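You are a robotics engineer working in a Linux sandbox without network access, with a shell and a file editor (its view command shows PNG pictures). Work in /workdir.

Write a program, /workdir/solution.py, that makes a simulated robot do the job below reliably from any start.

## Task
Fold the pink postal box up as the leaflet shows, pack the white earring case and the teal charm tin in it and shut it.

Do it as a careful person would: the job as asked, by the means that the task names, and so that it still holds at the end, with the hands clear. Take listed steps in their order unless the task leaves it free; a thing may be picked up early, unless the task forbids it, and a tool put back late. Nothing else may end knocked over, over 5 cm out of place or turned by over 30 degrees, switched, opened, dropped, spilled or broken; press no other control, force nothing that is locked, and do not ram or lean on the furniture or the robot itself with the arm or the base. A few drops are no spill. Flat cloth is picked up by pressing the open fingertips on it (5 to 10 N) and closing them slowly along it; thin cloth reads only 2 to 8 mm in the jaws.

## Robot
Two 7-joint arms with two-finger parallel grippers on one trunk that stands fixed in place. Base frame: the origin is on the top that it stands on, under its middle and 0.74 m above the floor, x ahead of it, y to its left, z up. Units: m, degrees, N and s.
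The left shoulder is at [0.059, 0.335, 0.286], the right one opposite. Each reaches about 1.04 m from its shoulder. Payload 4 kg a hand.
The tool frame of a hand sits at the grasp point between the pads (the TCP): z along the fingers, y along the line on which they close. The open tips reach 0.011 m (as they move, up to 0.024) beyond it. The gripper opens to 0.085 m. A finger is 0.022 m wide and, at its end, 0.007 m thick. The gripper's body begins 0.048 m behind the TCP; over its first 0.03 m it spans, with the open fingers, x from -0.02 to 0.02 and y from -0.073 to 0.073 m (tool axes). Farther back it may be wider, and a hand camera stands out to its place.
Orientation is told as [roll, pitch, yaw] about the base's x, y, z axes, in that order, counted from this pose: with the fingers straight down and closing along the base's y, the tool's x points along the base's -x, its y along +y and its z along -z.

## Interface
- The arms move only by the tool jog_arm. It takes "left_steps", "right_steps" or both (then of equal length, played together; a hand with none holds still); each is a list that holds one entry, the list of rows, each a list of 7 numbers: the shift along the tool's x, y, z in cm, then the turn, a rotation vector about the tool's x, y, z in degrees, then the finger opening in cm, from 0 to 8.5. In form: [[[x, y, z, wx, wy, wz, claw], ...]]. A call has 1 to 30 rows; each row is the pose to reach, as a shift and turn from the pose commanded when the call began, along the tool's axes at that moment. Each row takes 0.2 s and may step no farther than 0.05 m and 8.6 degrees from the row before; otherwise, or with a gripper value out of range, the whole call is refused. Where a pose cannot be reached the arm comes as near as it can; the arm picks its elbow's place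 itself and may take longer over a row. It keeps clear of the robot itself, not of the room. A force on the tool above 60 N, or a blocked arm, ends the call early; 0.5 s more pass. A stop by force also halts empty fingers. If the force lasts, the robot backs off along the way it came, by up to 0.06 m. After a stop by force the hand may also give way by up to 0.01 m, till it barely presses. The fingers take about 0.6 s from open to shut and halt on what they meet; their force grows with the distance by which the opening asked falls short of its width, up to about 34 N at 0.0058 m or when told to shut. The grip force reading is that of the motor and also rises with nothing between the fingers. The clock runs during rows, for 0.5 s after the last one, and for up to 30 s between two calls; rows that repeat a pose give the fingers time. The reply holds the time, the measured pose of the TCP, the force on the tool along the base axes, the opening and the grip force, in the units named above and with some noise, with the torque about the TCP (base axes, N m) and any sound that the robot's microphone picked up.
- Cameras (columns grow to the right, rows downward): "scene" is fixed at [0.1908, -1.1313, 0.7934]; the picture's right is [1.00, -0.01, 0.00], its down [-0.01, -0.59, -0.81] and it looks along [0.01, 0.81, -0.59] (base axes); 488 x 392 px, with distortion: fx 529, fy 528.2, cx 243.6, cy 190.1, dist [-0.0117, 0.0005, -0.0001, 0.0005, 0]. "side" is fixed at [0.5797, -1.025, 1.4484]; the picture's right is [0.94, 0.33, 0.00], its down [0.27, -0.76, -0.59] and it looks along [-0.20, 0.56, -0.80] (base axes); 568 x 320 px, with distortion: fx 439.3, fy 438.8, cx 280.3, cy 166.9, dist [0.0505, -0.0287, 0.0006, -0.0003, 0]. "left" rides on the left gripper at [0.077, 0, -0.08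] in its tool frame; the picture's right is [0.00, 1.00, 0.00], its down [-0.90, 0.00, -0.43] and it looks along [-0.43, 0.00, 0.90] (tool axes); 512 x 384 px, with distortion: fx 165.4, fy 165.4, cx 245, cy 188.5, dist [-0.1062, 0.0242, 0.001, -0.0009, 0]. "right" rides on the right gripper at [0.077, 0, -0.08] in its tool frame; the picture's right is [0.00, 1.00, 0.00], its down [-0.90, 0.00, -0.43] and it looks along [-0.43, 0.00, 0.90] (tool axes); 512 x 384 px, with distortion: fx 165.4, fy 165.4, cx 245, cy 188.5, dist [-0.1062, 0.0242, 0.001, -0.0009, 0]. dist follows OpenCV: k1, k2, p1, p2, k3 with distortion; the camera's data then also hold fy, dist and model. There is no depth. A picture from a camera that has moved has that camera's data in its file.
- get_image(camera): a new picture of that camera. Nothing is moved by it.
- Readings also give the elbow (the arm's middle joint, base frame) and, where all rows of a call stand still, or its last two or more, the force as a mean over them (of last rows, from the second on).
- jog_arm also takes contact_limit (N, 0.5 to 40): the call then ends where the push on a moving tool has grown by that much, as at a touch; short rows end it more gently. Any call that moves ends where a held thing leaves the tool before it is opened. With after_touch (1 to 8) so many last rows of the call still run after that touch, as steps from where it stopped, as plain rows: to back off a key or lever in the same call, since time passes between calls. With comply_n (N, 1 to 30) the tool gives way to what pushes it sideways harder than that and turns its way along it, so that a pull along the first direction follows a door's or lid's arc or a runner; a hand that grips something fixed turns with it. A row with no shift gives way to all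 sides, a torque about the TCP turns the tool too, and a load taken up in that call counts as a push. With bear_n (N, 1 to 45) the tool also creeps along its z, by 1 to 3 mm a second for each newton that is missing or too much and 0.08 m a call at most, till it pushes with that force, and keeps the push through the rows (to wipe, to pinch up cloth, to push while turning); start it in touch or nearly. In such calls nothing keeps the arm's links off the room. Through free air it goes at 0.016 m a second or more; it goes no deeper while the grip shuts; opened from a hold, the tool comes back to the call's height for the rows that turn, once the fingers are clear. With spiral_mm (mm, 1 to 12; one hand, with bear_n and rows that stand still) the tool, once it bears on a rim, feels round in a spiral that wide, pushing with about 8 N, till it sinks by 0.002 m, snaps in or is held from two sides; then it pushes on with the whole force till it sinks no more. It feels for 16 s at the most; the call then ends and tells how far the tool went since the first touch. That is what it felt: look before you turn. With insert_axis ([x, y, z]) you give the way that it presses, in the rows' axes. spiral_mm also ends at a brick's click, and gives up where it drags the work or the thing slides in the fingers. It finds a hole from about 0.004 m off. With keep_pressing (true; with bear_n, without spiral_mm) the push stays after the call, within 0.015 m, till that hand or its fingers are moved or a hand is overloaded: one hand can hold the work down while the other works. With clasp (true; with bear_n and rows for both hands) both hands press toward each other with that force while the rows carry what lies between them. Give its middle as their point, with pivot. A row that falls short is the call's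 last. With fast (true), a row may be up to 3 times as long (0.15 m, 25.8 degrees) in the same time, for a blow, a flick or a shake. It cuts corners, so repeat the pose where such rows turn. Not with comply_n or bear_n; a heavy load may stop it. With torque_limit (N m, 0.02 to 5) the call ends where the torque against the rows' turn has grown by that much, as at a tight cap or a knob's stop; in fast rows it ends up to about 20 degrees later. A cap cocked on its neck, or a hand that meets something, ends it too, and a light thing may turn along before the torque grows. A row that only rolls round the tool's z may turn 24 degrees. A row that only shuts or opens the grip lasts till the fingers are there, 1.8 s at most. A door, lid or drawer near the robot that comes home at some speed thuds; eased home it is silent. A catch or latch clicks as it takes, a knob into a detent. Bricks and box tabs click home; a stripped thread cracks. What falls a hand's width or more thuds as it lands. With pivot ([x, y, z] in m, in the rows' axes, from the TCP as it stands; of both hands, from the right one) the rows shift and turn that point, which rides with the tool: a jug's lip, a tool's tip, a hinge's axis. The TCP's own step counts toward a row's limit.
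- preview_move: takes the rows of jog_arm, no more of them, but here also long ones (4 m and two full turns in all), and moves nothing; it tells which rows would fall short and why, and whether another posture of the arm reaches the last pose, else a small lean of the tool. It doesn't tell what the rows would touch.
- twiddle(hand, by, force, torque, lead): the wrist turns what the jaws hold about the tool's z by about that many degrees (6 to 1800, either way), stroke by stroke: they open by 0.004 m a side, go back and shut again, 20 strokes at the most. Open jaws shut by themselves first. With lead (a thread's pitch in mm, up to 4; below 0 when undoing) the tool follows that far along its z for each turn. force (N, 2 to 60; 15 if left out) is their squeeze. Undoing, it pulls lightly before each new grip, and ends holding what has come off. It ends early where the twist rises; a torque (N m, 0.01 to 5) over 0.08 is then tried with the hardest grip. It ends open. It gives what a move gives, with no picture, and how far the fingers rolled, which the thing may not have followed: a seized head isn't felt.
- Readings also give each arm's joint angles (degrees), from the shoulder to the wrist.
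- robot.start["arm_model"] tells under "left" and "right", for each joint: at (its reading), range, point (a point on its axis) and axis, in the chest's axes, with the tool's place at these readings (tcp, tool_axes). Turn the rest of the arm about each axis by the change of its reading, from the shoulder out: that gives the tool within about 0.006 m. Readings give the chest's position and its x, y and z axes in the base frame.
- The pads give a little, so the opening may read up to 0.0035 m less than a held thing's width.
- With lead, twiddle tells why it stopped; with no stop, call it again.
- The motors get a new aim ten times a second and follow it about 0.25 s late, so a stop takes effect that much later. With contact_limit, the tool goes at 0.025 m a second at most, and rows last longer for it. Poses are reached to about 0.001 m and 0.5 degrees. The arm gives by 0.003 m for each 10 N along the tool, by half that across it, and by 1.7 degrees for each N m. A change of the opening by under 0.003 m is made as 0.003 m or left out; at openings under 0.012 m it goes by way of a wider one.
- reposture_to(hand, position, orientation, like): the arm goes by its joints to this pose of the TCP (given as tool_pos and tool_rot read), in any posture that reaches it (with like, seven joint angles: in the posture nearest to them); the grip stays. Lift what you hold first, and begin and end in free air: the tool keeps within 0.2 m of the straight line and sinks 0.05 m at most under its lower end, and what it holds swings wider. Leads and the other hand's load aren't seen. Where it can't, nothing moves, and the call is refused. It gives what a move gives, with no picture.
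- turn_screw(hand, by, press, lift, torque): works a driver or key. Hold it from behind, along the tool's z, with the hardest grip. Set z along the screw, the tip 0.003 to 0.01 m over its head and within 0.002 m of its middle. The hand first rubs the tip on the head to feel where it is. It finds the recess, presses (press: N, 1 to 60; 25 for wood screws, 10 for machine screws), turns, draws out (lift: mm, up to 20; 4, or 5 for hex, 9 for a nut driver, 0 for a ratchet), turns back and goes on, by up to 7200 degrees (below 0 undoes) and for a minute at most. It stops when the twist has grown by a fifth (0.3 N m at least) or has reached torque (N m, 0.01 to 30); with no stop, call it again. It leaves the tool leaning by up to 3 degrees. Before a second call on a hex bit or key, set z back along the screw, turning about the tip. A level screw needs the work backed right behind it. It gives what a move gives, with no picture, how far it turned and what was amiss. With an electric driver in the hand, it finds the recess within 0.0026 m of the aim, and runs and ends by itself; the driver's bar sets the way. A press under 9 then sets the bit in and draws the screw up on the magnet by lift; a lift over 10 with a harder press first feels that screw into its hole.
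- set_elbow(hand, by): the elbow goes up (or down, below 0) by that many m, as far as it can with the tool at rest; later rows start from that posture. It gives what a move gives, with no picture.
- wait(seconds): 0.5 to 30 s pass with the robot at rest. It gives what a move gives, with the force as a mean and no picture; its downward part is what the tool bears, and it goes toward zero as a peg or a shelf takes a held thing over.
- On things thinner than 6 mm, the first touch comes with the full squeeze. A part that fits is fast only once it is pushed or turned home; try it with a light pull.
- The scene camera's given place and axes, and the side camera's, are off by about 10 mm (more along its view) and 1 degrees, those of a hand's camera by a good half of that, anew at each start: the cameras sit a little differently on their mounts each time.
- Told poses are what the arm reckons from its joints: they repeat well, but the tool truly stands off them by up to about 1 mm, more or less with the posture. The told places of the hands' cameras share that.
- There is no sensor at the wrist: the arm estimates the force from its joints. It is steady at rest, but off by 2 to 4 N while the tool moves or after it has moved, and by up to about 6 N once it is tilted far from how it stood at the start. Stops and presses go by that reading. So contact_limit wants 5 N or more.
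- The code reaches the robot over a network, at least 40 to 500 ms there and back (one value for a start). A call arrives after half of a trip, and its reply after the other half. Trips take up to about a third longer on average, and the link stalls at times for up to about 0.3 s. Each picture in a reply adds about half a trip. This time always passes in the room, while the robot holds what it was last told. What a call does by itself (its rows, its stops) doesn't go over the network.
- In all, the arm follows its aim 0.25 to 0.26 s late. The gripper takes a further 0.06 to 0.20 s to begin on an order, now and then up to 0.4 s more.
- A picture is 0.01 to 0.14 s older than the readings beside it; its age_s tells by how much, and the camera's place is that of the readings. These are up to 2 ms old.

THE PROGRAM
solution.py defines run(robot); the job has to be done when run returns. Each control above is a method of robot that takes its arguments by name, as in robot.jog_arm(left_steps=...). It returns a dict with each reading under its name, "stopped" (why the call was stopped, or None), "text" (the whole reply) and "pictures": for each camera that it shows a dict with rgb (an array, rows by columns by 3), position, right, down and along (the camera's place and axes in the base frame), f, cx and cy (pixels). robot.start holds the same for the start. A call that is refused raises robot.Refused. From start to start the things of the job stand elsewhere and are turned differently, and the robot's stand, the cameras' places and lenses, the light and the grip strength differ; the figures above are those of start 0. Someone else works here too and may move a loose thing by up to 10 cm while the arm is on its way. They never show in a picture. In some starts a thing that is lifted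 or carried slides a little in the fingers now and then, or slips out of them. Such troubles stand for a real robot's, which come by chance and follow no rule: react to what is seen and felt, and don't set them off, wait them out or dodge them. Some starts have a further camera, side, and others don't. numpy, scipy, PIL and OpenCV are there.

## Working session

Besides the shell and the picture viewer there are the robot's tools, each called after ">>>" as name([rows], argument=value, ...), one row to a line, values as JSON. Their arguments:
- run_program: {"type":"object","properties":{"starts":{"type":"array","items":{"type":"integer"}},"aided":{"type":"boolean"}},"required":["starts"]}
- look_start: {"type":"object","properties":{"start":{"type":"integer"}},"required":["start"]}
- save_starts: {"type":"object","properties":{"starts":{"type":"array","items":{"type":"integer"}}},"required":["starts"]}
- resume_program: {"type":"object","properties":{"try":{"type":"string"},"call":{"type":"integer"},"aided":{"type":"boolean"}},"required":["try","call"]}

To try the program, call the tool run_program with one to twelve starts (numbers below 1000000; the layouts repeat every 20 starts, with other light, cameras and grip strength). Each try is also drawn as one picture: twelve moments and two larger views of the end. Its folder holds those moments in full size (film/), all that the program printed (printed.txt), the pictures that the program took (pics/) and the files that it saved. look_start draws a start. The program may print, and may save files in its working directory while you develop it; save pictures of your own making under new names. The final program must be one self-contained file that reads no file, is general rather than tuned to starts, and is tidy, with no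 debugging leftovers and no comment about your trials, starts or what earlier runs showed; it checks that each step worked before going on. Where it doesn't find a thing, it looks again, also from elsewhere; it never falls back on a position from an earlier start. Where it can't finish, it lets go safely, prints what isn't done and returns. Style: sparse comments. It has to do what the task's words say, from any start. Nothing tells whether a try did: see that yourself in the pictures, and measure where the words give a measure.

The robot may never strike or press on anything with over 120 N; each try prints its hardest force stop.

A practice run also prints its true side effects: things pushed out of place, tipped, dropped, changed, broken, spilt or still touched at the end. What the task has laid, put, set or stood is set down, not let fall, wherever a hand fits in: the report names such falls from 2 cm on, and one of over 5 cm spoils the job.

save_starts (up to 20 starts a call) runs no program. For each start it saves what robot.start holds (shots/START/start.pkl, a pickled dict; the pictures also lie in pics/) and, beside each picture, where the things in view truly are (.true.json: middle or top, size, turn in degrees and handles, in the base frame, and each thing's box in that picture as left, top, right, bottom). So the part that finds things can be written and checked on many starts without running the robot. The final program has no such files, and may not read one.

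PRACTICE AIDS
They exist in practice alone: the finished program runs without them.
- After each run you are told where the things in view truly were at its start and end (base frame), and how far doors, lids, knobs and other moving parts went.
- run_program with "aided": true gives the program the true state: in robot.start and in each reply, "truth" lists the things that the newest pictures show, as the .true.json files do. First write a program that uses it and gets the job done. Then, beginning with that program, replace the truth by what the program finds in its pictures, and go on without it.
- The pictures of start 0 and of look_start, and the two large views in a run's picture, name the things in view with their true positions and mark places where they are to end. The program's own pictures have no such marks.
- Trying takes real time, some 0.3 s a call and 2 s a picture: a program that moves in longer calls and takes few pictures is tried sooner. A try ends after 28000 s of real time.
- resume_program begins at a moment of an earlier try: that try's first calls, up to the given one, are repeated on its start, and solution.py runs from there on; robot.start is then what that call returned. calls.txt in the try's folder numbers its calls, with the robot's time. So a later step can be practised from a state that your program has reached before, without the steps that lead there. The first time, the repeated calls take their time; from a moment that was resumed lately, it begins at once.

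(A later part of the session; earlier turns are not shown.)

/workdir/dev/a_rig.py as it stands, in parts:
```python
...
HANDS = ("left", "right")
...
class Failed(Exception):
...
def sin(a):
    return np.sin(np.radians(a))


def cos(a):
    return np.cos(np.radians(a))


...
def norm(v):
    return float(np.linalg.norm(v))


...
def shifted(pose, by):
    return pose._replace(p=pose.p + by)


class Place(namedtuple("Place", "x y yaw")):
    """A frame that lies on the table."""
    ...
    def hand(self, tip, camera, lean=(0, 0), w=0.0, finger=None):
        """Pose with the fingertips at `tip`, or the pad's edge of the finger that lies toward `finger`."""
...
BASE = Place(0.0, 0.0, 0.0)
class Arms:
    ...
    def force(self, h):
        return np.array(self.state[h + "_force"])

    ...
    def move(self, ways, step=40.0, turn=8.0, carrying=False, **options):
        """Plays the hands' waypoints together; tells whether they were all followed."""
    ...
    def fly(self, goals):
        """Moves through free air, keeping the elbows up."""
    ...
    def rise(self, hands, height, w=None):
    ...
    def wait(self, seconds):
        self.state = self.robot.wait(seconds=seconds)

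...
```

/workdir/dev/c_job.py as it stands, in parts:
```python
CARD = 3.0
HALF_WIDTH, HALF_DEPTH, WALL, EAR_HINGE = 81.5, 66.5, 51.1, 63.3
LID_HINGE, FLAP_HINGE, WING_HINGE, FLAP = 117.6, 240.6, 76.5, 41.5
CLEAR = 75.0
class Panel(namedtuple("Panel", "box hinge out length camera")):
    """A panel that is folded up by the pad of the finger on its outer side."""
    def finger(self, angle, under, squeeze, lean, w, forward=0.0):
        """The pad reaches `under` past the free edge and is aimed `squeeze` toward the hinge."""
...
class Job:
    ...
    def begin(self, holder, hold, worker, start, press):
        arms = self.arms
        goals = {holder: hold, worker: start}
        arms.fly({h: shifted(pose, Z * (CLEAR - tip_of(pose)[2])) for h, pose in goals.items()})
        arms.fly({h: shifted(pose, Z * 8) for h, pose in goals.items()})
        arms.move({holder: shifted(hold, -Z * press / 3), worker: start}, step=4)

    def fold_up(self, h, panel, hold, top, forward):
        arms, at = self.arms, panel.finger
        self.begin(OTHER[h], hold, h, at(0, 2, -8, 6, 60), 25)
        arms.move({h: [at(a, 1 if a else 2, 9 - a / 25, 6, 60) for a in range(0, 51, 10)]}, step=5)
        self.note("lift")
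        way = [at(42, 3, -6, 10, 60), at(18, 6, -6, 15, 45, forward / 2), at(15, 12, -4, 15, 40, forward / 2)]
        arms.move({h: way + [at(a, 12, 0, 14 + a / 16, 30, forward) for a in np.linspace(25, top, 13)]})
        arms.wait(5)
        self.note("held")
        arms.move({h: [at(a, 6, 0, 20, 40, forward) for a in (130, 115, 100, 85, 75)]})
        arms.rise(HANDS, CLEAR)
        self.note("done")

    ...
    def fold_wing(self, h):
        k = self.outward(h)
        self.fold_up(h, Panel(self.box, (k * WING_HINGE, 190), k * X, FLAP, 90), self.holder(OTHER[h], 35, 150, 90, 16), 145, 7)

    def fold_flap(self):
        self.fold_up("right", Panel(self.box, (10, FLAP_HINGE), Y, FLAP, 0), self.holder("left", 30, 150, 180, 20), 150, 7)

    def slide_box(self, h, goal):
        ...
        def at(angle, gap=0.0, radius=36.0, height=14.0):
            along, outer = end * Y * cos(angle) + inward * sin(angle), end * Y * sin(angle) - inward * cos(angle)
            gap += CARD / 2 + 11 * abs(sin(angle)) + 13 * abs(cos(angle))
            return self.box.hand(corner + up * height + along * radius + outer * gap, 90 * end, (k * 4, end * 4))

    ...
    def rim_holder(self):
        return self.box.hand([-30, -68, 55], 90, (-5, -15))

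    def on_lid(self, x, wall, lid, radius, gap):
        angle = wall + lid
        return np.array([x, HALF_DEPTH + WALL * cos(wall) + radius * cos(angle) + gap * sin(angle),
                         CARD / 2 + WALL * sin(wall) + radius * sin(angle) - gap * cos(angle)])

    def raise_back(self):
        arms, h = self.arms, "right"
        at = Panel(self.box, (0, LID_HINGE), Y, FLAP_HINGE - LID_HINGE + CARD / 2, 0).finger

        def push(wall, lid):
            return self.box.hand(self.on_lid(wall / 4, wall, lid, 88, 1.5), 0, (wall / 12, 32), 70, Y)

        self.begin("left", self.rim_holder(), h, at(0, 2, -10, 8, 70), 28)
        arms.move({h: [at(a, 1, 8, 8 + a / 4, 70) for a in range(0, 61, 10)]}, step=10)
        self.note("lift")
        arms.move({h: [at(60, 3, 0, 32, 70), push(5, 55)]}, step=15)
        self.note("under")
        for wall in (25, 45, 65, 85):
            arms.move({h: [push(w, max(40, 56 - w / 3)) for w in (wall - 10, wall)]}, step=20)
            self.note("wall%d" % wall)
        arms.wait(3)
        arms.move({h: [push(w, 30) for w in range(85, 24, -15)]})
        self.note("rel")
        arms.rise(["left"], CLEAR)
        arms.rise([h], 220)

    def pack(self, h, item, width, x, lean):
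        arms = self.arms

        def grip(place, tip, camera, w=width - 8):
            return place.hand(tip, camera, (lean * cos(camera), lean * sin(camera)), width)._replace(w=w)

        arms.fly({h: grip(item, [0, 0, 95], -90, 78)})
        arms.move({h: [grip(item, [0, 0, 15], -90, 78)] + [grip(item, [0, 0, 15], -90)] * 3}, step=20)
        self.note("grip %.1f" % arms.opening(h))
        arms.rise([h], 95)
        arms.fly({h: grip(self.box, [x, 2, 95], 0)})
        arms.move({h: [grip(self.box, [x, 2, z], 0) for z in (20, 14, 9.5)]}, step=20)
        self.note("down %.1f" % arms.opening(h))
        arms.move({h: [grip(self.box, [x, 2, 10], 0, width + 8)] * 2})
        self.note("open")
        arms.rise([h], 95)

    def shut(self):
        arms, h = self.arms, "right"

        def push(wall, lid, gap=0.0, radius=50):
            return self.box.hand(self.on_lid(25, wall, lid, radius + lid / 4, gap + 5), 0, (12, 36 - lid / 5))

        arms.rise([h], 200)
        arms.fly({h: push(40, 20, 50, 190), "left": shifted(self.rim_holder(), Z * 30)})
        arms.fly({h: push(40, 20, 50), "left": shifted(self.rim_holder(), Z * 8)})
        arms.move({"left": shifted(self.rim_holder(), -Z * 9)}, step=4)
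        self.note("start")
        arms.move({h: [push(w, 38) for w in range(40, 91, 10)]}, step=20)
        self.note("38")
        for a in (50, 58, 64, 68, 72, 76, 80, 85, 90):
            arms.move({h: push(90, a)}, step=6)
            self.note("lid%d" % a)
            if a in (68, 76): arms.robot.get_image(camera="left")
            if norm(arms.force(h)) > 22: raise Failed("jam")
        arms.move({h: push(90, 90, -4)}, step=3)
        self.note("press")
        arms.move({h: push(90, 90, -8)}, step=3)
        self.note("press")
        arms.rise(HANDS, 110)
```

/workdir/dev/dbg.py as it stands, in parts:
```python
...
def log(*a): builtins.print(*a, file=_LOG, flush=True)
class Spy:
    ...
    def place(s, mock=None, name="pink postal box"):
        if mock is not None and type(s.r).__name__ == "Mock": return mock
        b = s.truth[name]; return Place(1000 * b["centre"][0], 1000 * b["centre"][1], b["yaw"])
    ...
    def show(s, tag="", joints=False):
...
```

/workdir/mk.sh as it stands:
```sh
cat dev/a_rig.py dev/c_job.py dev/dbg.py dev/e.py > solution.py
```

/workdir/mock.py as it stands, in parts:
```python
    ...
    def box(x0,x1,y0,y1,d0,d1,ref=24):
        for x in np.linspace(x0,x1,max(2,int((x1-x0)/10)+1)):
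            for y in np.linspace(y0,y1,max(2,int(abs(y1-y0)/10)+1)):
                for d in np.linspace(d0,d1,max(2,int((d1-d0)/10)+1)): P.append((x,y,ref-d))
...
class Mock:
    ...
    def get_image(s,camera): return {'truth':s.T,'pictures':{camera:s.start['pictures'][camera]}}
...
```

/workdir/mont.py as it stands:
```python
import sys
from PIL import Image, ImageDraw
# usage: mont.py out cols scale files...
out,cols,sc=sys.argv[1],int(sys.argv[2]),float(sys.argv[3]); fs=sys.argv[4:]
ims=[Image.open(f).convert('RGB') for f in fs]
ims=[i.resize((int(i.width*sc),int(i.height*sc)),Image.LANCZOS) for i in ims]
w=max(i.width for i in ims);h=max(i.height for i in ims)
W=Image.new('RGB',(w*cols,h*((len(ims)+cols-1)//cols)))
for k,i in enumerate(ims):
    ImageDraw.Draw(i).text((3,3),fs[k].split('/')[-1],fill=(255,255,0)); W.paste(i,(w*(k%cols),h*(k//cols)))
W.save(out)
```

```bash
cd /workdir && cat runs/$(ls runs | tail -1)/log.txt; python3 mont.py v/m.png 2 1.2 runs/$(ls runs | tail -1)/pics/*left.png
```

```text
#6 start t=335 200,0,2,-91  bw=40 fw=90 iw=98 lbe=87 lfe=90 llw=82 ls=89 l=21 lf=85 rbe=88 rlw=82 rs=89 wt=81 F-2,4,22 F0,0,0
#7 38 t=337 200,0,3,-91 1 bw=90 l=36 rbe=90 F-4,4,22 F1,-0,-0
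#8 lid50 t=338 200,-1,3,-91 2 llw=86 l=47 rlw=86 F-4,3,23 F1,2,1
#9 lid58 t=339 200,-1,2,-91 1 llw=87 l=56 rlw=87 F-3,3,23 F1,0,1
#10 lid64 t=340 200,-1,2,-91  l=58 F-3,3,22 F5,-1,5
#11 lid68 t=341 200,-1,2,-91  l=64 lf=97 F-3,3,23 F3,-0,2
#13 lid72 t=342 200,-1,2,-91  l=70 lf=100 F-2,3,23 F1,1,2
#14 lid76 t=342 200,-1,2,-91  l=74 F-2,3,23 F1,1,2
#16 lid80 t=343 200,-1,2,-91  l=78 lf=98 F-2,3,23 F-0,1,2
#17 lid85 t=344 200,-1,2,-91  l=83 lf=96 F-2,3,23 F2,-0,2
#18 lid90 t=345 200,-1,2,-91  llw=88 l=87 lf=93 rlw=88 F-2,3,23 F3,-1,6
#19 press t=346 200,-1,2,-91  l=91 lf=89 F-2,3,23 F1,-0,4
#20 press t=347 200,-1,2,-91  l=93 lf=88 F-2,3,23 F2,1,9
#23 end t=352 200,-1,2,-91  bw=83 l=63 lf=85 rbe=89 F-0,-1,-2 F-0,0,-0
```

View /workdir/v/m.png

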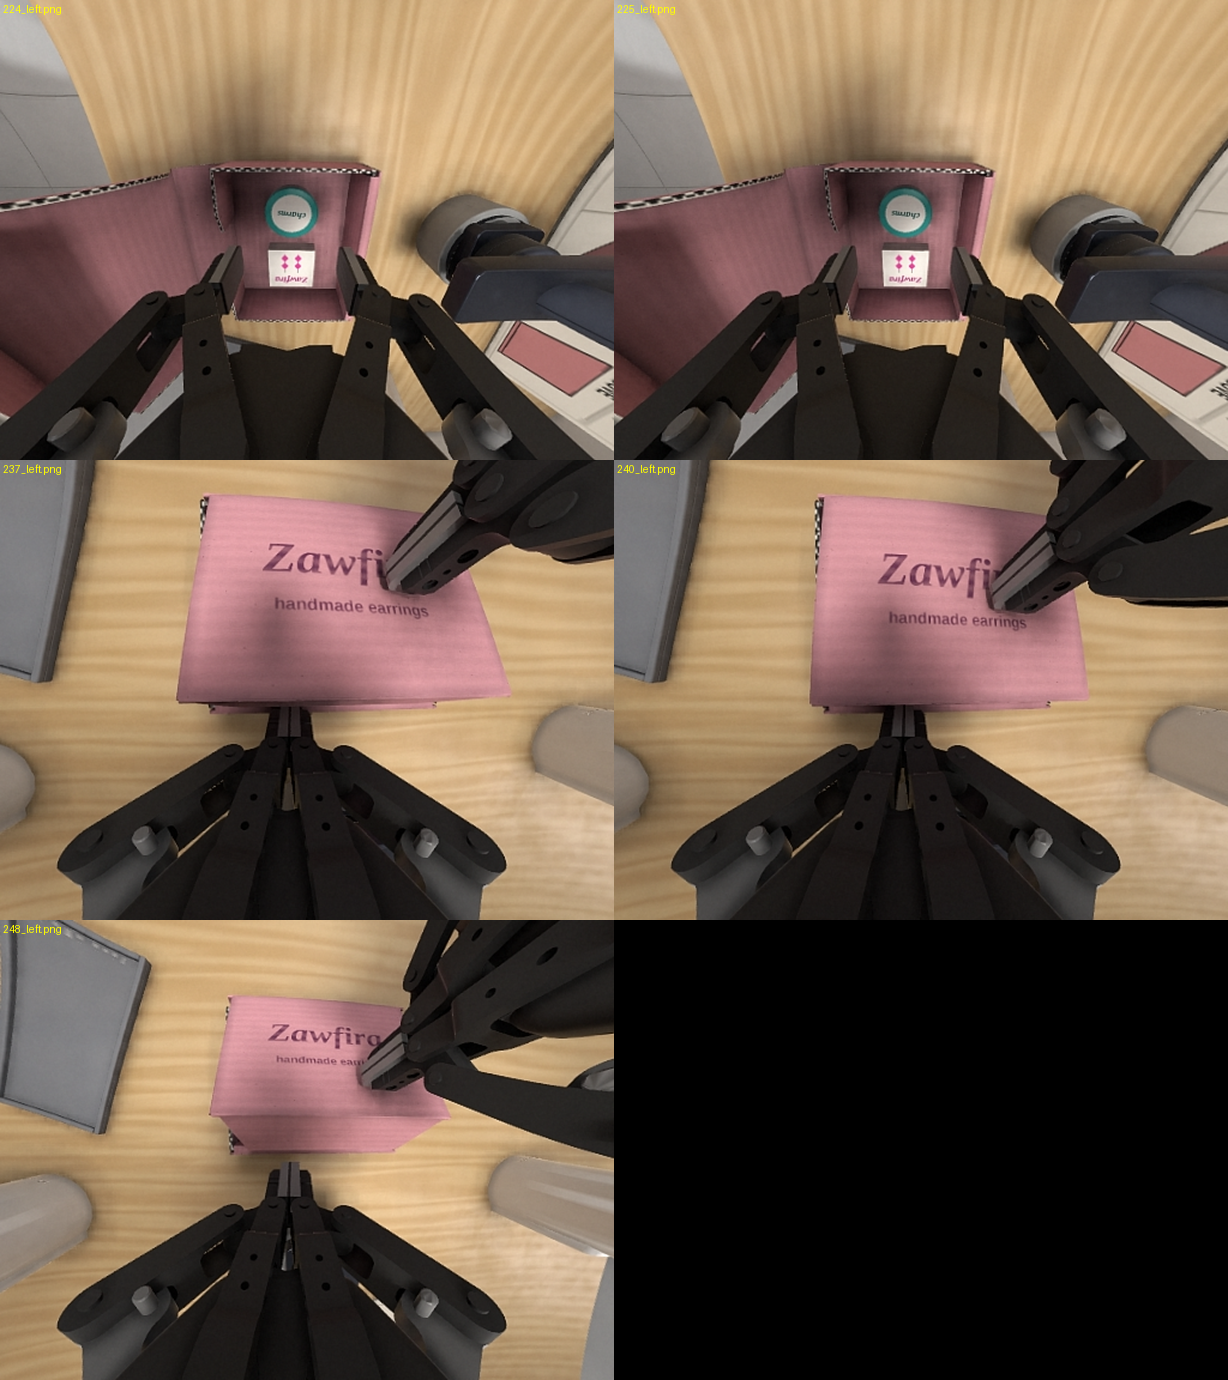

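```bash
cd /workdir
python3 - <<'E'
s=open('dev/c_job.py').read()
s=s.replace("def fold_up(self, h, panel, hold, top, forward):","def fold_up(self, h, panel, hold, top, forward, dwell=5):").replace("arms.wait(5)","arms.wait(dwell)")
s=s.replace("90, 16), 145, 7)","90, 16), 138, 7, 1)").replace("180, 20), 150, 7)","180, 20), 136, 7, 1)").replace("[-30, -68, 55]","[-30, -66.5, 55]")
open('dev/c_job.py','w').write(s)
E
cat > dev/e.py <<'E'

def run(robot):
    S = Spy(robot); J = Job(S); A = J.arms; J.note = S.show; G = Place(200, 0, -90)
    S.get_image(camera="left"); B = J.box = S.place(G); h = "right"
    def loc(): J.box = S.place(G)
    try:
        for h in HANDS: J.fold_wing(h); loc()
        J.fold_flap(); loc()
        A.fly({"left": B.hand([-60, 0, 100], 90)})
        J.raise_back(); loc()
        J.shut()
        A.wait(3); S.get_image(camera="left"); S.show("end")
        A.wait(20); S.show("end")
    except Failed as e: log("FAILED", e)
E
sh mk.sh
```

```text
(no output)
```

>>> resume_program(try="031_start12", call=120, aided=true)

```text
start 12: the program ran to its end; ended at 328 s after 62 calls; force stops 0; side effects: none; picture: runs/038_start12/film.png
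truly, at the start (base frame, m): pink postal box middle [0.213, 0.051, 0.002], turned 87.0 degrees; white earring case middle [0.225, 0.277, 0.017], turned 68.0 degrees; pink postal box inside top [0.211, 0.051, 0.003], turned 87.0 degrees; teal charm tin middle [0.306, 0.243, 0.017], turned 68.0 degrees; pink postal box inner wall middle [0.362, 0.044, 0.002], turned to -0.0 degrees (shut 90.0, open 0.0); pink postal box wall top middle [0.334, 0.046, 0.002], turned to -0.0 degrees (shut 90.0, open 0.0); pink postal box front wall middle [0.305, 0.047, 0.002], turned to -0.0 degrees (shut 90.0, open 0.0); pink postal box left front ear middle [0.3, -0.06, 0.002], turned to -0.0 degrees (shut 90.0, open 0.0); pink postal box right front ear middle [0.31, 0.154, 0.002], turned to -0.0 degrees (shut 90.0, open 0.0); pink postal box left side middle [0.208, -0.056, 0.002], turned to -0.0 degrees (shut 90.0, open 0.0); pink postal box right side middle [0.218, 0.158, 0.002], turned to -0.0 degrees (shut 90.0, open 0.0); order board middle [0.267, 0.26, 0.006], turned 68.0 degrees; pink postal box back wall middle [0.121, 0.055, 0.002], turned to -0.0 degrees (shut 90.0, open 0.0); pink postal box left back ear middle [0.116, -0.052, 0.002], turned to 0.0 degrees (shut 90.0, open 0.0); pink postal box right back ear middle [0.126, 0.162, 0.002], turned to 0.0 degrees (shut 90.0, open 0.0)
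truly, at the end (base frame, m): pink postal box middle [0.166, 0.002, 0.002], turned -91.0 degrees; white earring case middle [0.225, 0.277, 0.017], turned 68.0 degrees; pink postal box inside top [0.168, 0.002, 0.003], turned -91.0 degrees; teal charm tin middle [0.306, 0.243, 0.017], turned 68.0 degrees; pink postal box wall top middle [0.102, 0.003, 0.053], turned to 81.3 degrees (shut 90.0, open 0.0); pink postal box inner wall middle [0.106, 0.003, 0.028], turned to 97.8 degrees (shut 90.0, open 0.0); pink postal box front wall middle [0.099, 0.003, 0.027], turned to 89.5 degrees (shut 90.0, open 0.0); pink postal box right side middle [0.165, -0.08, 0.027], turned to 88.8 degrees (shut 90.0, open 0.0); pink postal box right back ear middle [0.229, -0.053, 0.028], turned to 88.2 degrees (shut 90.0, open 0.0); pink postal box left side middle [0.167, 0.084, 0.027], turned to 88.8 degrees (shut 90.0, open 0.0); pink postal box left back ear middle [0.232, 0.054, 0.028], turned to 86.9 degrees (shut 90.0, open 0.0); pink postal box back wall middle [0.258, 0.001, 0.002], turned to -0.2 degrees (shut 90.0, open 0.0); pink postal box right lid wing middle [0.347, -0.084, 0.019], turned to 69.3 degrees (shut 90.0, open 0.0); pink postal box lid middle [0.345, -0.001, 0.002], turned to 0.2 degrees (shut 90.0, open 0.0); pink postal box left lid wing middle [0.349, 0.082, 0.02], turned to 71.3 degrees (shut 90.0, open 0.0); pink postal box lid flap middle [0.416, -0.002, 0.02], turned to 63.0 degrees (shut 90.0, open 0.0)
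truly, parts that move: pink postal box inner wall turns from 90 (shut) to 0 (open) degrees: -0 at the start, -0 to 103.9 on the way, 97.8 at the end; pink postal box wall top turns from 90 (shut) to 0 (open) degrees: -0 at the start, -0 to 81.5 on the way, 81.3 at the end; pink postal box front wall turns from 90 (shut) to 0 (open) degrees: -0 at the start, -0 to 89.7 on the way, 89.5 at the end; pink postal box left front ear turns from 90 (shut) to 0 (open) degrees: -0 at the start, -0 to 89.6 on the way, 89.6 at the end; pink postal box right front ear turns from 90 (shut) to 0 (open) degrees: -0 at the start, -0 to -0 on the way, -0 at the end; pink postal box left side turns from 90 (shut) to 0 (open) degrees: -0 at the start, -0 to 88.9 on the way, 88.8 at the end; pink postal box right side turns from 90 (shut) to 0 (open) degrees: -0 at the start, -0 to 88.8 on the way, 88.8 at the end; pink postal box back wall turns from 90 (shut) to 0 (open) degrees: -0 at the start, -0.7 to 0.4 on the way, -0.2 at the end
```

```bash
cd /workdir && cat runs/$(ls runs | tail -1)/log.txt
```

```text
#5 lift t=216 202,-2,2,-90  fw=90 iw=98 lbe=87 llw=39 ls=89 rbe=88 rs=89 wt=81 F1,10,4 F-4,-5,18
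#7 held t=221 202,-2,2,-90  llw=133 F-0,2,3 F-4,-5,18
#9 done t=225 202,-2,2,-91  llw=71 F-1,-1,0 F-1,1,-0
#13 lift t=232 202,-1,2,-90  lfe=90 rlw=40 F-3,6,17 F0,-9,3
#15 held t=237 202,-2,2,-90  rlw=130 F-3,6,17 F0,-1,4
#17 done t=240 202,-2,2,-90  rlw=69 F-1,0,-0 F0,-0,-0
#22 lift t=251 201,0,2,-91  lf=44 F-4,3,27 F6,-2,1
#24 held t=257 201,0,2,-91  lf=129 F-4,3,27 F1,0,5
#26 done t=260 201,0,2,-91  lf=69 F0,-0,-1 F0,0,0
#31 lift t=270 166,2,2,-91  lf=63 F-1,0,1 F-1,1,0
#32 under t=272 166,2,2,-91   F-1,0,0 F1,1,-0
#33 wall25 t=272 166,2,2,-91   F-1,0,0 F0,1,-0
#34 wall45 t=273 166,2,2,-91   F-1,0,1 F-0,1,-0
#35 wall65 t=275 166,2,2,-91   F-1,0,0 F1,1,-0
#36 wall85 t=276 166,2,2,-91   F-1,0,0 F-1,-0,1
#38 rel t=281 166,2,2,-91   F-1,0,0 F0,-0,-0
#44 start t=290 166,2,2,-91 1  F-0,3,22 F1,1,1
#45 38 t=292 166,2,3,-91 1  F-0,4,26 F-0,-0,0
#46 lid50 t=293 166,2,3,-91 1  F-0,3,24 F1,-0,0
#47 lid58 t=294 166,2,3,-91 1  F-0,3,22 F0,-1,1
#48 lid64 t=295 166,2,3,-91 1  F-0,3,24 F0,0,-0
#49 lid68 t=296 166,2,3,-91 1  F-0,2,22 F0,1,-1
#51 lid72 t=297 166,2,3,-91 1  F0,3,22 F-0,0,0
#52 lid76 t=298 166,2,3,-91 1  F-0,2,23 F0,-0,1
#54 lid80 t=298 166,2,3,-91 1  F-0,2,23 F-0,-1,-0
#55 lid85 t=299 166,2,3,-91 1  F-0,2,23 F0,-0,2
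#56 lid90 t=300 166,2,3,-91 1  F-0,3,24 F-1,1,-0
#57 press t=301 166,2,3,-91 1  F-0,2,21 F-1,0,0
#58 press t=302 166,2,3,-91 1  F-0,2,22 F-0,0,0
#61 end t=307 166,2,2,-91   F-0,0,1 F-1,-0,0
#62 end t=328 166,2,2,-91   F-0,0,1 F-1,-0,0
```

```bash
cd /workdir && python3 - <<'E'
s=open('dev/c_job.py').read()
s=s.replace("at(0, 2, -10, 8, 70), 28)","at(0, 2, -30, 8, 80), 28)")
open('dev/c_job.py','w').write(s)
s=open('dev/e.py').read()
s=s.replace('''        for h in HANDS: J.fold_wing(h); loc()
        J.fold_flap(); loc()
''','')
open('dev/e.py','w').write(s)
E
sh mk.sh
```

```text
(no output)
```

>>> resume_program(try="038_start12", call=146, aided=true)

```text
start 12: the program ran to its end; ended at 293 s after 22 calls; force stops 0; side effects: pb box roll is still touched; pb box lid is still touched; picture: runs/039_start12/film.png
truly, at the start (base frame, m): pink postal box middle [0.213, 0.051, 0.002], turned 87.0 degrees; white earring case middle [0.225, 0.277, 0.017], turned 68.0 degrees; pink postal box inside top [0.211, 0.051, 0.003], turned 87.0 degrees; teal charm tin middle [0.306, 0.243, 0.017], turned 68.0 degrees; pink postal box inner wall middle [0.362, 0.044, 0.002], turned to -0.0 degrees (shut 90.0, open 0.0); pink postal box wall top middle [0.334, 0.046, 0.002], turned to -0.0 degrees (shut 90.0, open 0.0); pink postal box front wall middle [0.305, 0.047, 0.002], turned to -0.0 degrees (shut 90.0, open 0.0); pink postal box left front ear middle [0.3, -0.06, 0.002], turned to -0.0 degrees (shut 90.0, open 0.0); pink postal box right front ear middle [0.31, 0.154, 0.002], turned to -0.0 degrees (shut 90.0, open 0.0); pink postal box left side middle [0.208, -0.056, 0.002], turned to -0.0 degrees (shut 90.0, open 0.0);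 pink postal box right side middle [0.218, 0.158, 0.002], turned to -0.0 degrees (shut 90.0, open 0.0); order board middle [0.267, 0.26, 0.006], turned 68.0 degrees; pink postal box back wall middle [0.121, 0.055, 0.002], turned to -0.0 degrees (shut 90.0, open 0.0); pink postal box left back ear middle [0.116, -0.052, 0.002], turned to 0.0 degrees (shut 90.0, open 0.0); pink postal box right back ear middle [0.126, 0.162, 0.002], turned to 0.0 degrees (shut 90.0, open 0.0)
truly, at the end (base frame, m): pink postal box middle [0.198, -0.003, 0.002], turned -93.0 degrees; white earring case middle [0.225, 0.277, 0.017], turned 68.0 degrees; pink postal box inside top [0.199, -0.003, 0.003], turned -93.0 degrees; teal charm tin middle [0.306, 0.243, 0.017], turned 68.0 degrees; pink postal box lid middle [0.222, -0.004, 0.099], turned to 40.9 degrees (shut 90.0, open 0.0); pink postal box wall top middle [0.135, 0.0, 0.053], turned to 81.6 degrees (shut 90.0, open 0.0); pink postal box front wall middle [0.131, 0.0, 0.027], turned to 90.5 degrees (shut 90.0, open 0.0); pink postal box inner wall middle [0.138, 0.0, 0.028], turned to 97.5 degrees (shut 90.0, open 0.0); pink postal box right lid wing middle [0.203, -0.088, 0.089], turned to 67.7 degrees (shut 90.0, open 0.0); pink postal box lid flap middle [0.162, -0.001, 0.137], turned to 68.9 degrees (shut 90.0, open 0.0); pink postal box right back ear middle [0.254, -0.06, 0.028], turned to 96.8 degrees (shut 90.0, open 0.0); pink postal box left lid wing middle [0.212, 0.08, 0.089], turned to 68.9 degrees (shut 90.0, open 0.0); pink postal box back wall middle [0.264, -0.007, 0.028], turned to 90.8 degrees (shut 90.0, open 0.0); pink postal box left side middle [0.202, 0.079, 0.027], turned to 88.8 degrees (shut 90.0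, open 0.0); pink postal box right side middle [0.193, -0.085, 0.027], turned to 88.8 degrees (shut 90.0, open 0.0); pink postal box left back ear middle [0.26, 0.047, 0.028], turned to 96.7 degrees (shut 90.0, open 0.0)
truly, parts that move: pink postal box inner wall turns from 90 (shut) to 0 (open) degrees: -0 at the start, -0 to 97.8 on the way, 97.5 at the end; pink postal box wall top turns from 90 (shut) to 0 (open) degrees: -0 at the start, -0 to 81.6 on the way, 81.6 at the end; pink postal box front wall turns from 90 (shut) to 0 (open) degrees: -0 at the start, -0 to 90.5 on the way, 90.5 at the end; pink postal box left front ear turns from 90 (shut) to 0 (open) degrees: -0 at the start, -0 to 89.6 on the way, 89.6 at the end; pink postal box right front ear turns from 90 (shut) to 0 (open) degrees: -0 at the start, -0 to -0 on the way, -0 at the end; pink postal box left side turns from 90 (shut) to 0 (open) degrees: -0 at the start, -0 to 88.9 on the way, 88.8 at the end; pink postal box right side turns from 90 (shut) to 0 (open) degrees: -0 at the start, -0 to 88.8 on the way, 88.8 at the end; pink postal box back wall turns from 90 (shut) to 0 (open) degrees: -0 at the start, -0.3 to 90.8 on the way, 90.8 at the end
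```

```bash
cd /workdir && cat runs/$(ls runs | tail -1)/log.txt; python3 mont.py v/m.png 2 1 $(ls runs/$(ls runs | tail -1)/pics/*left.png | tail -1) runs/$(ls runs | tail -1)/film/11*
```

```text
#6 lift t=270 201,0,2,-91 1 bw=11 fw=90 iw=98 lbe=87 llw=71 ls=89 l=46 lf=69 rbe=88 rlw=69 rs=89 wt=81 F-3,5,26 F1,1,1
#7 under t=272 201,0,3,-91 1 l=44 F-3,4,22 F1,-0,1
#8 wall25 t=273 201,-1,5,-91 3 bw=23 F-4,4,22 F1,2,-1
#9 wall45 t=274 201,-1,4,-91 2 bw=39 F-3,2,22 F1,1,0
#10 wall65 t=275 201,-1,3,-91 2 bw=60 F-1,2,22 F2,1,-0
#11 wall85 t=276 201,-1,3,-91 1 bw=83 lbe=89 l=43 F-1,2,22 F1,0,1
#13 rel t=282 201,-2,2,-91  bw=39 lbe=87 l=21 F0,2,22 F0,-0,1
#19 start t=289 201,-1,2,-91  bw=40 F-1,4,22 F-0,-1,1
#20 38 t=291 201,-2,3,-91 2 bw=90 lbe=90 l=36 rbe=90 F-2,4,22 F2,2,0
#21 lid50 t=292 201,-2,3,-91 2 l=41 F-2,4,22 F7,-2,8
#22 lid58 t=293 198,-3,2,-93  lbe=96 llw=69 rbe=97 rlw=68 F-4,5,22 F16,-8,16
FAILED jam
```

```bash
cd /workdir && python3 - <<'E'
s=open('dev/c_job.py').read()
s=s.replace("90, 16), 138, 7, 1)","90, 16), 147, 7)")
open('dev/c_job.py','w').write(s)
s=open('dev/e.py').read()
s=s.replace('''    try:
''','''    try:
        J.fold_flap(); loc()
''')
open('dev/e.py','w').write(s)
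E
sh mk.sh
```

```text
(no output)
```

>>> resume_program(try="031_start12", call=136, aided=true)

```text
start 12: the program ran to its end; ended at 300 s after 30 calls; force stops 0; side effects: pb box roll is still touched; pb box lid is still touched; picture: runs/040_start12/film.png
truly, at the start (base frame, m): pink postal box middle [0.213, 0.051, 0.002], turned 87.0 degrees; white earring case middle [0.225, 0.277, 0.017], turned 68.0 degrees; pink postal box inside top [0.211, 0.051, 0.003], turned 87.0 degrees; teal charm tin middle [0.306, 0.243, 0.017], turned 68.0 degrees; pink postal box inner wall middle [0.362, 0.044, 0.002], turned to -0.0 degrees (shut 90.0, open 0.0); pink postal box wall top middle [0.334, 0.046, 0.002], turned to -0.0 degrees (shut 90.0, open 0.0); pink postal box front wall middle [0.305, 0.047, 0.002], turned to -0.0 degrees (shut 90.0, open 0.0); pink postal box left front ear middle [0.3, -0.06, 0.002], turned to -0.0 degrees (shut 90.0, open 0.0); pink postal box right front ear middle [0.31, 0.154, 0.002], turned to -0.0 degrees (shut 90.0, open 0.0); pink postal box left side middle [0.208, -0.056, 0.002], turned to -0.0 degrees (shut 90.0, open 0.0); pink postal box right side middle [0.218, 0.158, 0.002], turned to -0.0 degrees (shut 90.0, open 0.0); order board middle [0.267, 0.26, 0.006], turned 68.0 degrees; pink postal box back wall middle [0.121, 0.055, 0.002], turned to -0.0 degrees (shut 90.0, open 0.0); pink postal box left back ear middle [0.116, -0.052, 0.002], turned to 0.0 degrees (shut 90.0, open 0.0); pink postal box right back ear middle [0.126, 0.162, 0.002], turned to 0.0 degrees (shut 90.0, open 0.0)
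truly, at the end (base frame, m): pink postal box middle [0.185, -0.002, 0.002], turned -100.0 degrees; white earring case middle [0.225, 0.277, 0.017], turned 68.0 degrees; pink postal box inside top [0.186, -0.002, 0.003], turned -100.0 degrees; teal charm tin middle [0.306, 0.243, 0.017], turned 68.0 degrees; pink postal box wall top middle [0.123, 0.009, 0.053], turned to 88.7 degrees (shut 90.0, open 0.0); pink postal box lid middle [0.241, -0.012, 0.1], turned to 57.3 degrees (shut 90.0, open 0.0); pink postal box inner wall middle [0.126, 0.008, 0.027], turned to 90.4 degrees (shut 90.0, open 0.0); pink postal box front wall middle [0.119, 0.01, 0.027], turned to 90.6 degrees (shut 90.0, open 0.0); pink postal box right lid wing middle [0.21, -0.088, 0.093], turned to 80.5 degrees (shut 90.0, open 0.0); pink postal box lid flap middle [0.19, -0.003, 0.149], turned to 69.0 degrees (shut 90.0, open 0.0); pink postal box right back ear middle [0.239, -0.065, 0.028], turned to 88.1 degrees (shut 90.0, open 0.0); pink postal box back wall middle [0.261, -0.015, 0.025], turned to 63.6 degrees (shut 90.0, open 0.0); pink postal box left lid wing middle [0.238, 0.07, 0.093], turned to 80.6 degrees (shut 90.0, open 0.0); pink postal box left back ear middle [0.257, 0.04, 0.028], turned to 87.6 degrees (shut 90.0, open 0.0); pink postal box right side middle [0.17, -0.082, 0.027], turned to 89.2 degrees (shut 90.0, open 0.0); order board middle [0.267, 0.26, 0.006], turned 68.0 degrees
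truly, parts that move: pink postal box inner wall turns from 90 (shut) to 0 (open) degrees: -0 at the start, -0 to 97.8 on the way, 90.4 at the end; pink postal box wall top turns from 90 (shut) to 0 (open) degrees: -0 at the start, -0 to 88.7 on the way, 88.7 at the end; pink postal box front wall turns from 90 (shut) to 0 (open) degrees: -0 at the start, -0 to 90.6 on the way, 90.6 at the end; pink postal box left front ear turns from 90 (shut) to 0 (open) degrees: -0 at the start, -0 to 89.6 on the way, 89.6 at the end; pink postal box right front ear turns from 90 (shut) to 0 (open) degrees: -0 at the start, -0 to -0 on the way, -0 at the end; pink postal box left side turns from 90 (shut) to 0 (open) degrees: -0 at the start, -0 to 89.2 on the way, 89.2 at the end; pink postal box right side turns from 90 (shut) to 0 (open) degrees: -0 at the start, -0 to 89.2 on the way, 89.2 at the end; pink postal box back wall turns from 90 (shut) to 0 (open) degrees: -0 at the start, -0.2 to 63.6 on the way, 63.6 at the end
```

```bash
cd /workdir && cat runs/$(ls runs | tail -1)/log.txt; python3 mont.py v/m.png 2 1 $(ls runs/$(ls runs | tail -1)/pics/*left.png | tail -1) runs/$(ls runs | tail -1)/film/11*
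```

```text
#6 lift t=257 201,1,2,-90  fw=90 iw=98 lbe=87 llw=82 ls=89 lf=44 rbe=88 rlw=82 rs=89 wt=81 F-3,3,26 F6,-0,2
#8 held t=262 201,1,2,-91  lf=129 F-3,3,26 F2,1,3
#10 done t=265 201,1,2,-90  lf=69 F-2,-0,-1 F0,0,-0
#15 lift t=276 201,1,2,-91  l=58 lf=70 F-2,5,27 F3,-1,4
#16 under t=277 201,1,2,-91 1 bw=8 l=49 lf=69 F-3,5,23 F1,1,1
#17 wall25 t=278 201,1,5,-91 3 bw=16 fw=90 l=54 F-6,5,23 F1,1,-0
#18 wall45 t=279 201,0,4,-91 3 bw=29 l=58 F-5,5,22 F1,0,-0
#19 wall65 t=280 201,0,4,-91 2 bw=46 l=62 F-4,4,23 F1,1,0
#20 wall85 t=282 203,-7,21,-96 17 bw=53 iw=93 l=64 lf=77 wt=86 F-12,2,18 F5,-2,4
#22 rel t=288 207,-7,16,-96 12 bw=14 fw=89 iw=91 l=30 lf=90 wt=89 F-1,1,20 F-0,-2,1
#28 start t=296 190,-1,2,-98  bw=22 l=31 lf=69 F0,6,32 F-0,1,0
#29 38 t=298 190,-1,3,-98 2 bw=62 fw=90 l=58 F-3,6,31 F12,-3,8
#30 lid50 t=300 185,-2,2,-100  bw=64 llw=81 rlw=80 F-8,7,32 F21,-13,18
FAILED jam
```

```bash
cd /workdir
python3 - <<'E'
s=open('dev/c_job.py').read()
a=s.index("    def on_lid("); b=s.index("    def pack(")
s=s[:a]+'''    def raise_back(self):
        arms, h = self.arms, "right"

        def at(angle, squeeze, under=1):
            panel = Panel(self.box, (angle / 5, HALF_DEPTH), Y, FLAP_HINGE - HALF_DEPTH + CARD / 2, 0)
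            return panel.finger(angle, under, squeeze, 8 + angle / 5, 70, angle / 15)

        self.begin("left", self.rim_holder(), h, at(0, -30), 28)
        arms.move({h: [at(0, 7, 2), at(5, 7), at(15, 7)]}, step=7)
        self.note("15")
        for a in range(35, 116, 20):
            arms.move({h: [at(a - 15, 7 + a / 50), at(a - 7, 7 + a / 50)]}, step=15)
            self.note("%d" % a)
        arms.wait(4)
        arms.move({h: [at(a, 7) for a in range(100, 35, -10)] + [at(38, -40)]})
        self.note("rel")
        arms.rise(["left"], CLEAR)
        arms.rise([h], 220)
        self.note("up")

'''+s[b:]
a=s.index("    def shut(")
s=s[:a]+'''    def shut(self):
        arms, h = self.arms, "right"

        def push(wall, lid, radius, gap=0.0):
            angle, lean = wall + lid, 40 - lid / 4
            gap += CARD / 2 + 11 * abs(sin(angle + lean))
            tip = [32, HALF_DEPTH + WALL * cos(wall) + radius * cos(angle) + gap * sin(angle),
                   CARD / 2 + WALL * sin(wall) + radius * sin(angle) - gap * cos(angle)]
            return self.box.hand(tip, 90, (lid / 8, lean))

        arms.rise([h], 200)
        arms.fly({h: push(38, 12, 190, 35), "left": shifted(self.rim_holder(), Z * 30)})
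        arms.fly({h: push(38, 12, 40, 35), "left": shifted(self.rim_holder(), Z * 8)})
        arms.move({"left": shifted(self.rim_holder(), -Z * 9)}, step=4)
        self.note("start")
        arms.move({h: [push(w, 20, 30 + w / 4) for w in range(35, 66, 10)]}, step=15)
        self.note("65")
        arms.move({h: [push(w, 20, 30 + w / 4) for w in (78, 90)] + [push(90, 35, 56)]}, step=15)
        self.note("35")
        for a in (50, 58, 64, 70, 76, 83, 90):
            arms.move({h: push(90, a, 45 + a / 3)}, step=6)
            self.note("lid%d" % a)
            if a in (58,): arms.robot.get_image(camera="left")
            if norm(arms.force(h)) > 22: raise Failed("jam")
        arms.move({h: push(90, 90, 75, -5)}, step=3)
        arms.wait(5)
        self.note("press")
        arms.rise(HANDS, 110)
'''
open('dev/c_job.py','w').write(s)
s=open('dev/e.py').read()
s=s.replace('''        J.fold_flap(); loc()
''','')
open('dev/e.py','w').write(s)
E
sh mk.sh; python3 mock.py 12 | grep '^   #'
```

```text
   #2 jog_arm 2.7s ['wall=-117']
   #14 jog_arm 1.7s ['hands=13']
   #16 jog_arm 2.5s ['hands=14']
   #29 jog_arm 1.1s ['hands=13']
   #30 jog_arm 1.1s ['hands=9']
   #31 jog_arm 1.1s ['hands=3']
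   #32 jog_arm 1.1s ['hands=3']
   #33 jog_arm 1.1s ['hands=9']
   #35 jog_arm 1.3s ['hands=12']
```

>>> resume_program(try="040_start12", call=146, aided=true)

```text
start 12: the program ran to its end; ended at 304 s after 23 calls; force stops 0; side effects: pb box roll is still touched; pb box lid is still touched; pb box flap is still touched; picture: runs/041_start12/film.png
truly, at the start (base frame, m): pink postal box middle [0.213, 0.051, 0.002], turned 87.0 degrees; white earring case middle [0.225, 0.277, 0.017], turned 68.0 degrees; pink postal box inside top [0.211, 0.051, 0.003], turned 87.0 degrees; teal charm tin middle [0.306, 0.243, 0.017], turned 68.0 degrees; pink postal box inner wall middle [0.362, 0.044, 0.002], turned to -0.0 degrees (shut 90.0, open 0.0); pink postal box wall top middle [0.334, 0.046, 0.002], turned to -0.0 degrees (shut 90.0, open 0.0); pink postal box front wall middle [0.305, 0.047, 0.002], turned to -0.0 degrees (shut 90.0, open 0.0); pink postal box left front ear middle [0.3, -0.06, 0.002], turned to -0.0 degrees (shut 90.0, open 0.0); pink postal box right front ear middle [0.31, 0.154, 0.002], turned to -0.0 degrees (shut 90.0, open 0.0); pink postal box left side middle [0.208, -0.056, 0.002], turned to -0.0 degrees (shut 90.0, open 0.0); pink postal box right side middle [0.218, 0.158, 0.002], turned to -0.0 degrees (shut 90.0, open 0.0); order board middle [0.267, 0.26, 0.006], turned 68.0 degrees; pink postal box back wall middle [0.121, 0.055, 0.002], turned to -0.0 degrees (shut 90.0, open 0.0); pink postal box left back ear middle [0.116, -0.052, 0.002], turned to 0.0 degrees (shut 90.0, open 0.0); pink postal box right back ear middle [0.126, 0.162, 0.002], turned to 0.0 degrees (shut 90.0, open 0.0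)
truly, at the end (base frame, m): pink postal box middle [0.188, -0.001, 0.001], turned -103.0 degrees; white earring case middle [0.225, 0.277, 0.017], turned 68.0 degrees; pink postal box inside top [0.189, -0.002, 0.003], turned -103.0 degrees; teal charm tin middle [0.306, 0.243, 0.017], turned 68.0 degrees; pink postal box wall top middle [0.127, 0.013, 0.053], turned to 81.5 degrees (shut 90.0, open 0.0); pink postal box lid middle [0.231, -0.011, 0.11], turned to 19.4 degrees (shut 90.0, open 0.0); pink postal box inner wall middle [0.13, 0.012, 0.028], turned to 97.6 degrees (shut 90.0, open 0.0); pink postal box front wall middle [0.123, 0.014, 0.027], turned to 90.7 degrees (shut 90.0, open 0.0); pink postal box right lid wing middle [0.194, -0.085, 0.106], turned to 81.6 degrees (shut 90.0, open 0.0); pink postal box lid flap middle [0.193, -0.002, 0.179], turned to 36.6 degrees (shut 90.0, open 0.0); pink postal box right back ear middle [0.229, -0.067, 0.027], turned to 107.4 degrees (shut 90.0, open 0.0); pink postal box back wall middle [0.252, -0.016, 0.027], turned to 91.2 degrees (shut 90.0, open 0.0); pink postal box left side middle [0.206, 0.079, 0.027], turned to 88.9 degrees (shut 90.0, open 0.0); pink postal box left lid wing middle [0.231, 0.071, 0.106], turned to 81.9 degrees (shut 90.0, open 0.0); pink postal box left back ear middle [0.254, 0.04, 0.027], turned to 107.2 degrees (shut 90.0, open 0.0); pink postal box right side middle [0.169, -0.081, 0.027], turned to 88.9 degrees (shut 90.0, open 0.0)
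truly, parts that move: pink postal box inner wall turns from 90 (shut) to 0 (open) degrees: -0 at the start, -0 to 97.8 on the way, 97.6 at the end; pink postal box wall top turns from 90 (shut) to 0 (open) degrees: -0 at the start, -0 to 81.5 on the way, 81.5 at the end; pink postal box front wall turns from 90 (shut) to 0 (open) degrees: -0 at the start, -0 to 90.7 on the way, 90.7 at the end; pink postal box left front ear turns from 90 (shut) to 0 (open) degrees: -0 at the start, -0 to -0 on the way, -0 at the end; pink postal box right front ear turns from 90 (shut) to 0 (open) degrees: -0 at the start, -0 to -0 on the way, -0 at the end; pink postal box left side turns from 90 (shut) to 0 (open) degrees: -0 at the start, -0 to 88.9 on the way, 88.9 at the end; pink postal box right side turns from 90 (shut) to 0 (open) degrees: -0 at the start, -0 to 88.9 on the way, 88.9 at the end; pink postal box back wall turns from 90 (shut) to 0 (open) degrees: -0 at the start, -0.8 to 91.2 on the way, 91.2 at the end
```

```bash
cd /workdir && cat runs/$(ls runs | tail -1)/log.txt; python3 mont.py v/m.png 2 1 $(ls runs/$(ls runs | tail -1)/pics/*left.png | tail -2)
```

```text
#6 15 t=274 200,0,3,-91 1 bw=8 fw=90 iw=98 lbe=87 llw=82 ls=89 l=9 lf=75 rbe=88 rlw=82 rs=89 wt=81 F-1,3,24 F3,2,1
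#7 35 t=276 200,0,3,-91 1 bw=16 l=15 lf=69 F-2,3,24 F3,1,1
#8 55 t=277 199,-1,4,-91 2 bw=32 l=18 F-3,3,24 F1,1,1
#9 75 t=279 199,-1,4,-92 3 bw=52 fw=90 l=17 F-3,3,24 F2,1,-1
#10 95 t=280 199,-1,4,-92 2 bw=74 lbe=88 l=16 F-2,2,23 F1,1,1
#11 115 t=282 197,-3,3,-93 1 bw=90 lbe=90 l=17 lf=61 rbe=90 F-10,2,20 F10,-2,-1
#13 rel t=289 197,-3,2,-93  bw=41 lbe=87 l=4 lf=62 rbe=88 F-3,1,22 F-1,1,1
#15 up t=291 197,-3,2,-94  fw=90 F-1,0,-0 F-1,0,-0
#20 start t=298 197,-3,2,-94   F-1,4,22 F0,0,-1
#21 65 t=301 197,-3,3,-94 1 bw=70 fw=90 lbe=88 l=6 lf=63 F-1,4,21 F1,1,-1
#22 35 t=303 191,-6,3,-97 1 bw=91 lbe=94 l=17 lf=52 rbe=94 F-12,5,22 F15,-9,1
#23 lid50 t=304 188,-1,1,-103  lbe=107 l=20 lf=37 rbe=107 F-34,8,27 F28,-13,10
FAILED jam
```

```bash
cd /workdir && python3 - <<'E'
s=open('dev/c_job.py').read()
s=s.replace("[-30, -66.5, 55], 90, (-5, -15)","[-30, -66, 55], 90, (-4, -25)")
open('dev/c_job.py','w').write(s)
s=open('dev/e.py').read()
s=s.replace('''        A.fly({"left": B.hand([-60, 0, 100], 90)})
''','''        A.fly({"left": BASE.hand([350, 200, 100], 0)}); G = Place(260, 0, -90)
        J.slide_box(h, G); loc()
        A.fly({h: BASE.hand([350, -120, 100], 0)})
''')
open('dev/e.py','w').write(s)
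E
sh mk.sh; python3 mock.py 12 | grep '^   #'
```

```text
   #2 jog_arm 2.7s ['wall=-127']
   #25 jog_arm 2.1s ['right hand out of reach row 5 [ 22.  69. -17.  22.  -3. 117. -45.]; ']
   #26 jog_arm 1.1s ['right hand out of reach row 0 [ 24.  82. -18.   2.  -2. 117. -33.]; ']
   #27 jog_arm 1.1s ['right hand out of reach row 0 [ 24.  82. -19.   2.  -2. 117. -33.]; ']
   #28 jog_arm 1.1s ['right hand out of reach row 0 [ 24.  82. -19.   2.  -1. 117. -33.]; ']
   #29 jog_arm 1.1s ['right hand out of reach row 0 [ 24.  82. -20.   2.  -1. 117. -33.]; ']
   #30 jog_arm 1.1s ['right hand out of reach row 0 [ 24.  82. -21.   2.   0. 117. -33.]; ']
```

>>> resume_program(try="040_start12", call=146, aided=true)

```text
start 12: the program ran to its end; ended at 312 s after 29 calls; force stops 0; side effects: none; picture: runs/042_start12/film.png
truly, at the start (base frame, m): pink postal box middle [0.213, 0.051, 0.002], turned 87.0 degrees; white earring case middle [0.225, 0.277, 0.017], turned 68.0 degrees; pink postal box inside top [0.211, 0.051, 0.003], turned 87.0 degrees; teal charm tin middle [0.306, 0.243, 0.017], turned 68.0 degrees; pink postal box inner wall middle [0.362, 0.044, 0.002], turned to -0.0 degrees (shut 90.0, open 0.0); pink postal box wall top middle [0.334, 0.046, 0.002], turned to -0.0 degrees (shut 90.0, open 0.0); pink postal box front wall middle [0.305, 0.047, 0.002], turned to -0.0 degrees (shut 90.0, open 0.0); pink postal box left front ear middle [0.3, -0.06, 0.002], turned to -0.0 degrees (shut 90.0, open 0.0); pink postal box right front ear middle [0.31, 0.154, 0.002], turned to -0.0 degrees (shut 90.0, open 0.0); pink postal box left side middle [0.208, -0.056, 0.002], turned to -0.0 degrees (shut 90.0, open 0.0); pink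 postal box right side middle [0.218, 0.158, 0.002], turned to -0.0 degrees (shut 90.0, open 0.0); order board middle [0.267, 0.26, 0.006], turned 68.0 degrees; pink postal box back wall middle [0.121, 0.055, 0.002], turned to -0.0 degrees (shut 90.0, open 0.0); pink postal box left back ear middle [0.116, -0.052, 0.002], turned to 0.0 degrees (shut 90.0, open 0.0); pink postal box right back ear middle [0.126, 0.162, 0.002], turned to 0.0 degrees (shut 90.0, open 0.0)
truly, at the end (base frame, m): pink postal box middle [0.26, -0.001, 0.002], turned -92.0 degrees; white earring case middle [0.225, 0.277, 0.017], turned 68.0 degrees; pink postal box inside top [0.262, -0.001, 0.003], turned -92.0 degrees; teal charm tin middle [0.306, 0.243, 0.017], turned 68.0 degrees; pink postal box wall top middle [0.196, 0.0, 0.053], turned to 81.4 degrees (shut 90.0, open 0.0); pink postal box inner wall middle [0.2, 0.0, 0.028], turned to 97.7 degrees (shut 90.0, open 0.0); pink postal box front wall middle [0.193, 0.001, 0.027], turned to 89.5 degrees (shut 90.0, open 0.0); pink postal box left side middle [0.262, 0.081, 0.027], turned to 88.9 degrees (shut 90.0, open 0.0); pink postal box lid flap middle [0.501, -0.009, 0.047], turned to 68.9 degrees (shut 90.0, open 0.0); pink postal box right side middle [0.258, -0.083, 0.027], turned to 88.8 degrees (shut 90.0, open 0.0); pink postal box left back ear middle [0.326, 0.05, 0.028], turned to 86.9 degrees (shut 90.0, open 0.0); pink postal box right lid wing middle [0.435, -0.086, 0.033], turned to 81.6 degrees (shut 90.0, open 0.0); pink postal box right back ear middle [0.322, -0.057, 0.028], turned to 88.2 degrees (shut 90.0, open 0.0); pink postal box lid middle [0.438, -0.007, 0.014], turned to 12.1 degrees (shut 90.0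, open 0.0); pink postal box back wall middle [0.352, -0.004, 0.002], turned to -0.4 degrees (shut 90.0, open 0.0); pink postal box left lid wing middle [0.439, 0.073, 0.033], turned to 81.8 degrees (shut 90.0, open 0.0)
truly, parts that move: pink postal box inner wall turns from 90 (shut) to 0 (open) degrees: -0 at the start, -0 to 98.8 on the way, 97.7 at the end; pink postal box wall top turns from 90 (shut) to 0 (open) degrees: -0 at the start, -0 to 81.7 on the way, 81.4 at the end; pink postal box front wall turns from 90 (shut) to 0 (open) degrees: -0 at the start, -0 to 90.5 on the way, 89.5 at the end; pink postal box left front ear turns from 90 (shut) to 0 (open) degrees: -0 at the start, -0 to 90.6 on the way, 89.6 at the end; pink postal box right front ear turns from 90 (shut) to 0 (open) degrees: -0 at the start, -0 to 90.8 on the way, 89.6 at the end; pink postal box left side turns from 90 (shut) to 0 (open) degrees: -0 at the start, -0 to 88.9 on the way, 88.9 at the end; pink postal box right side turns from 90 (shut) to 0 (open) degrees: -0 at the start, -0 to 88.8 on the way, 88.8 at the end; pink postal box back wall turns from 90 (shut) to 0 (open) degrees: -0 at the start, -1.1 to 12.6 on the way, -0.4 at the end
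```

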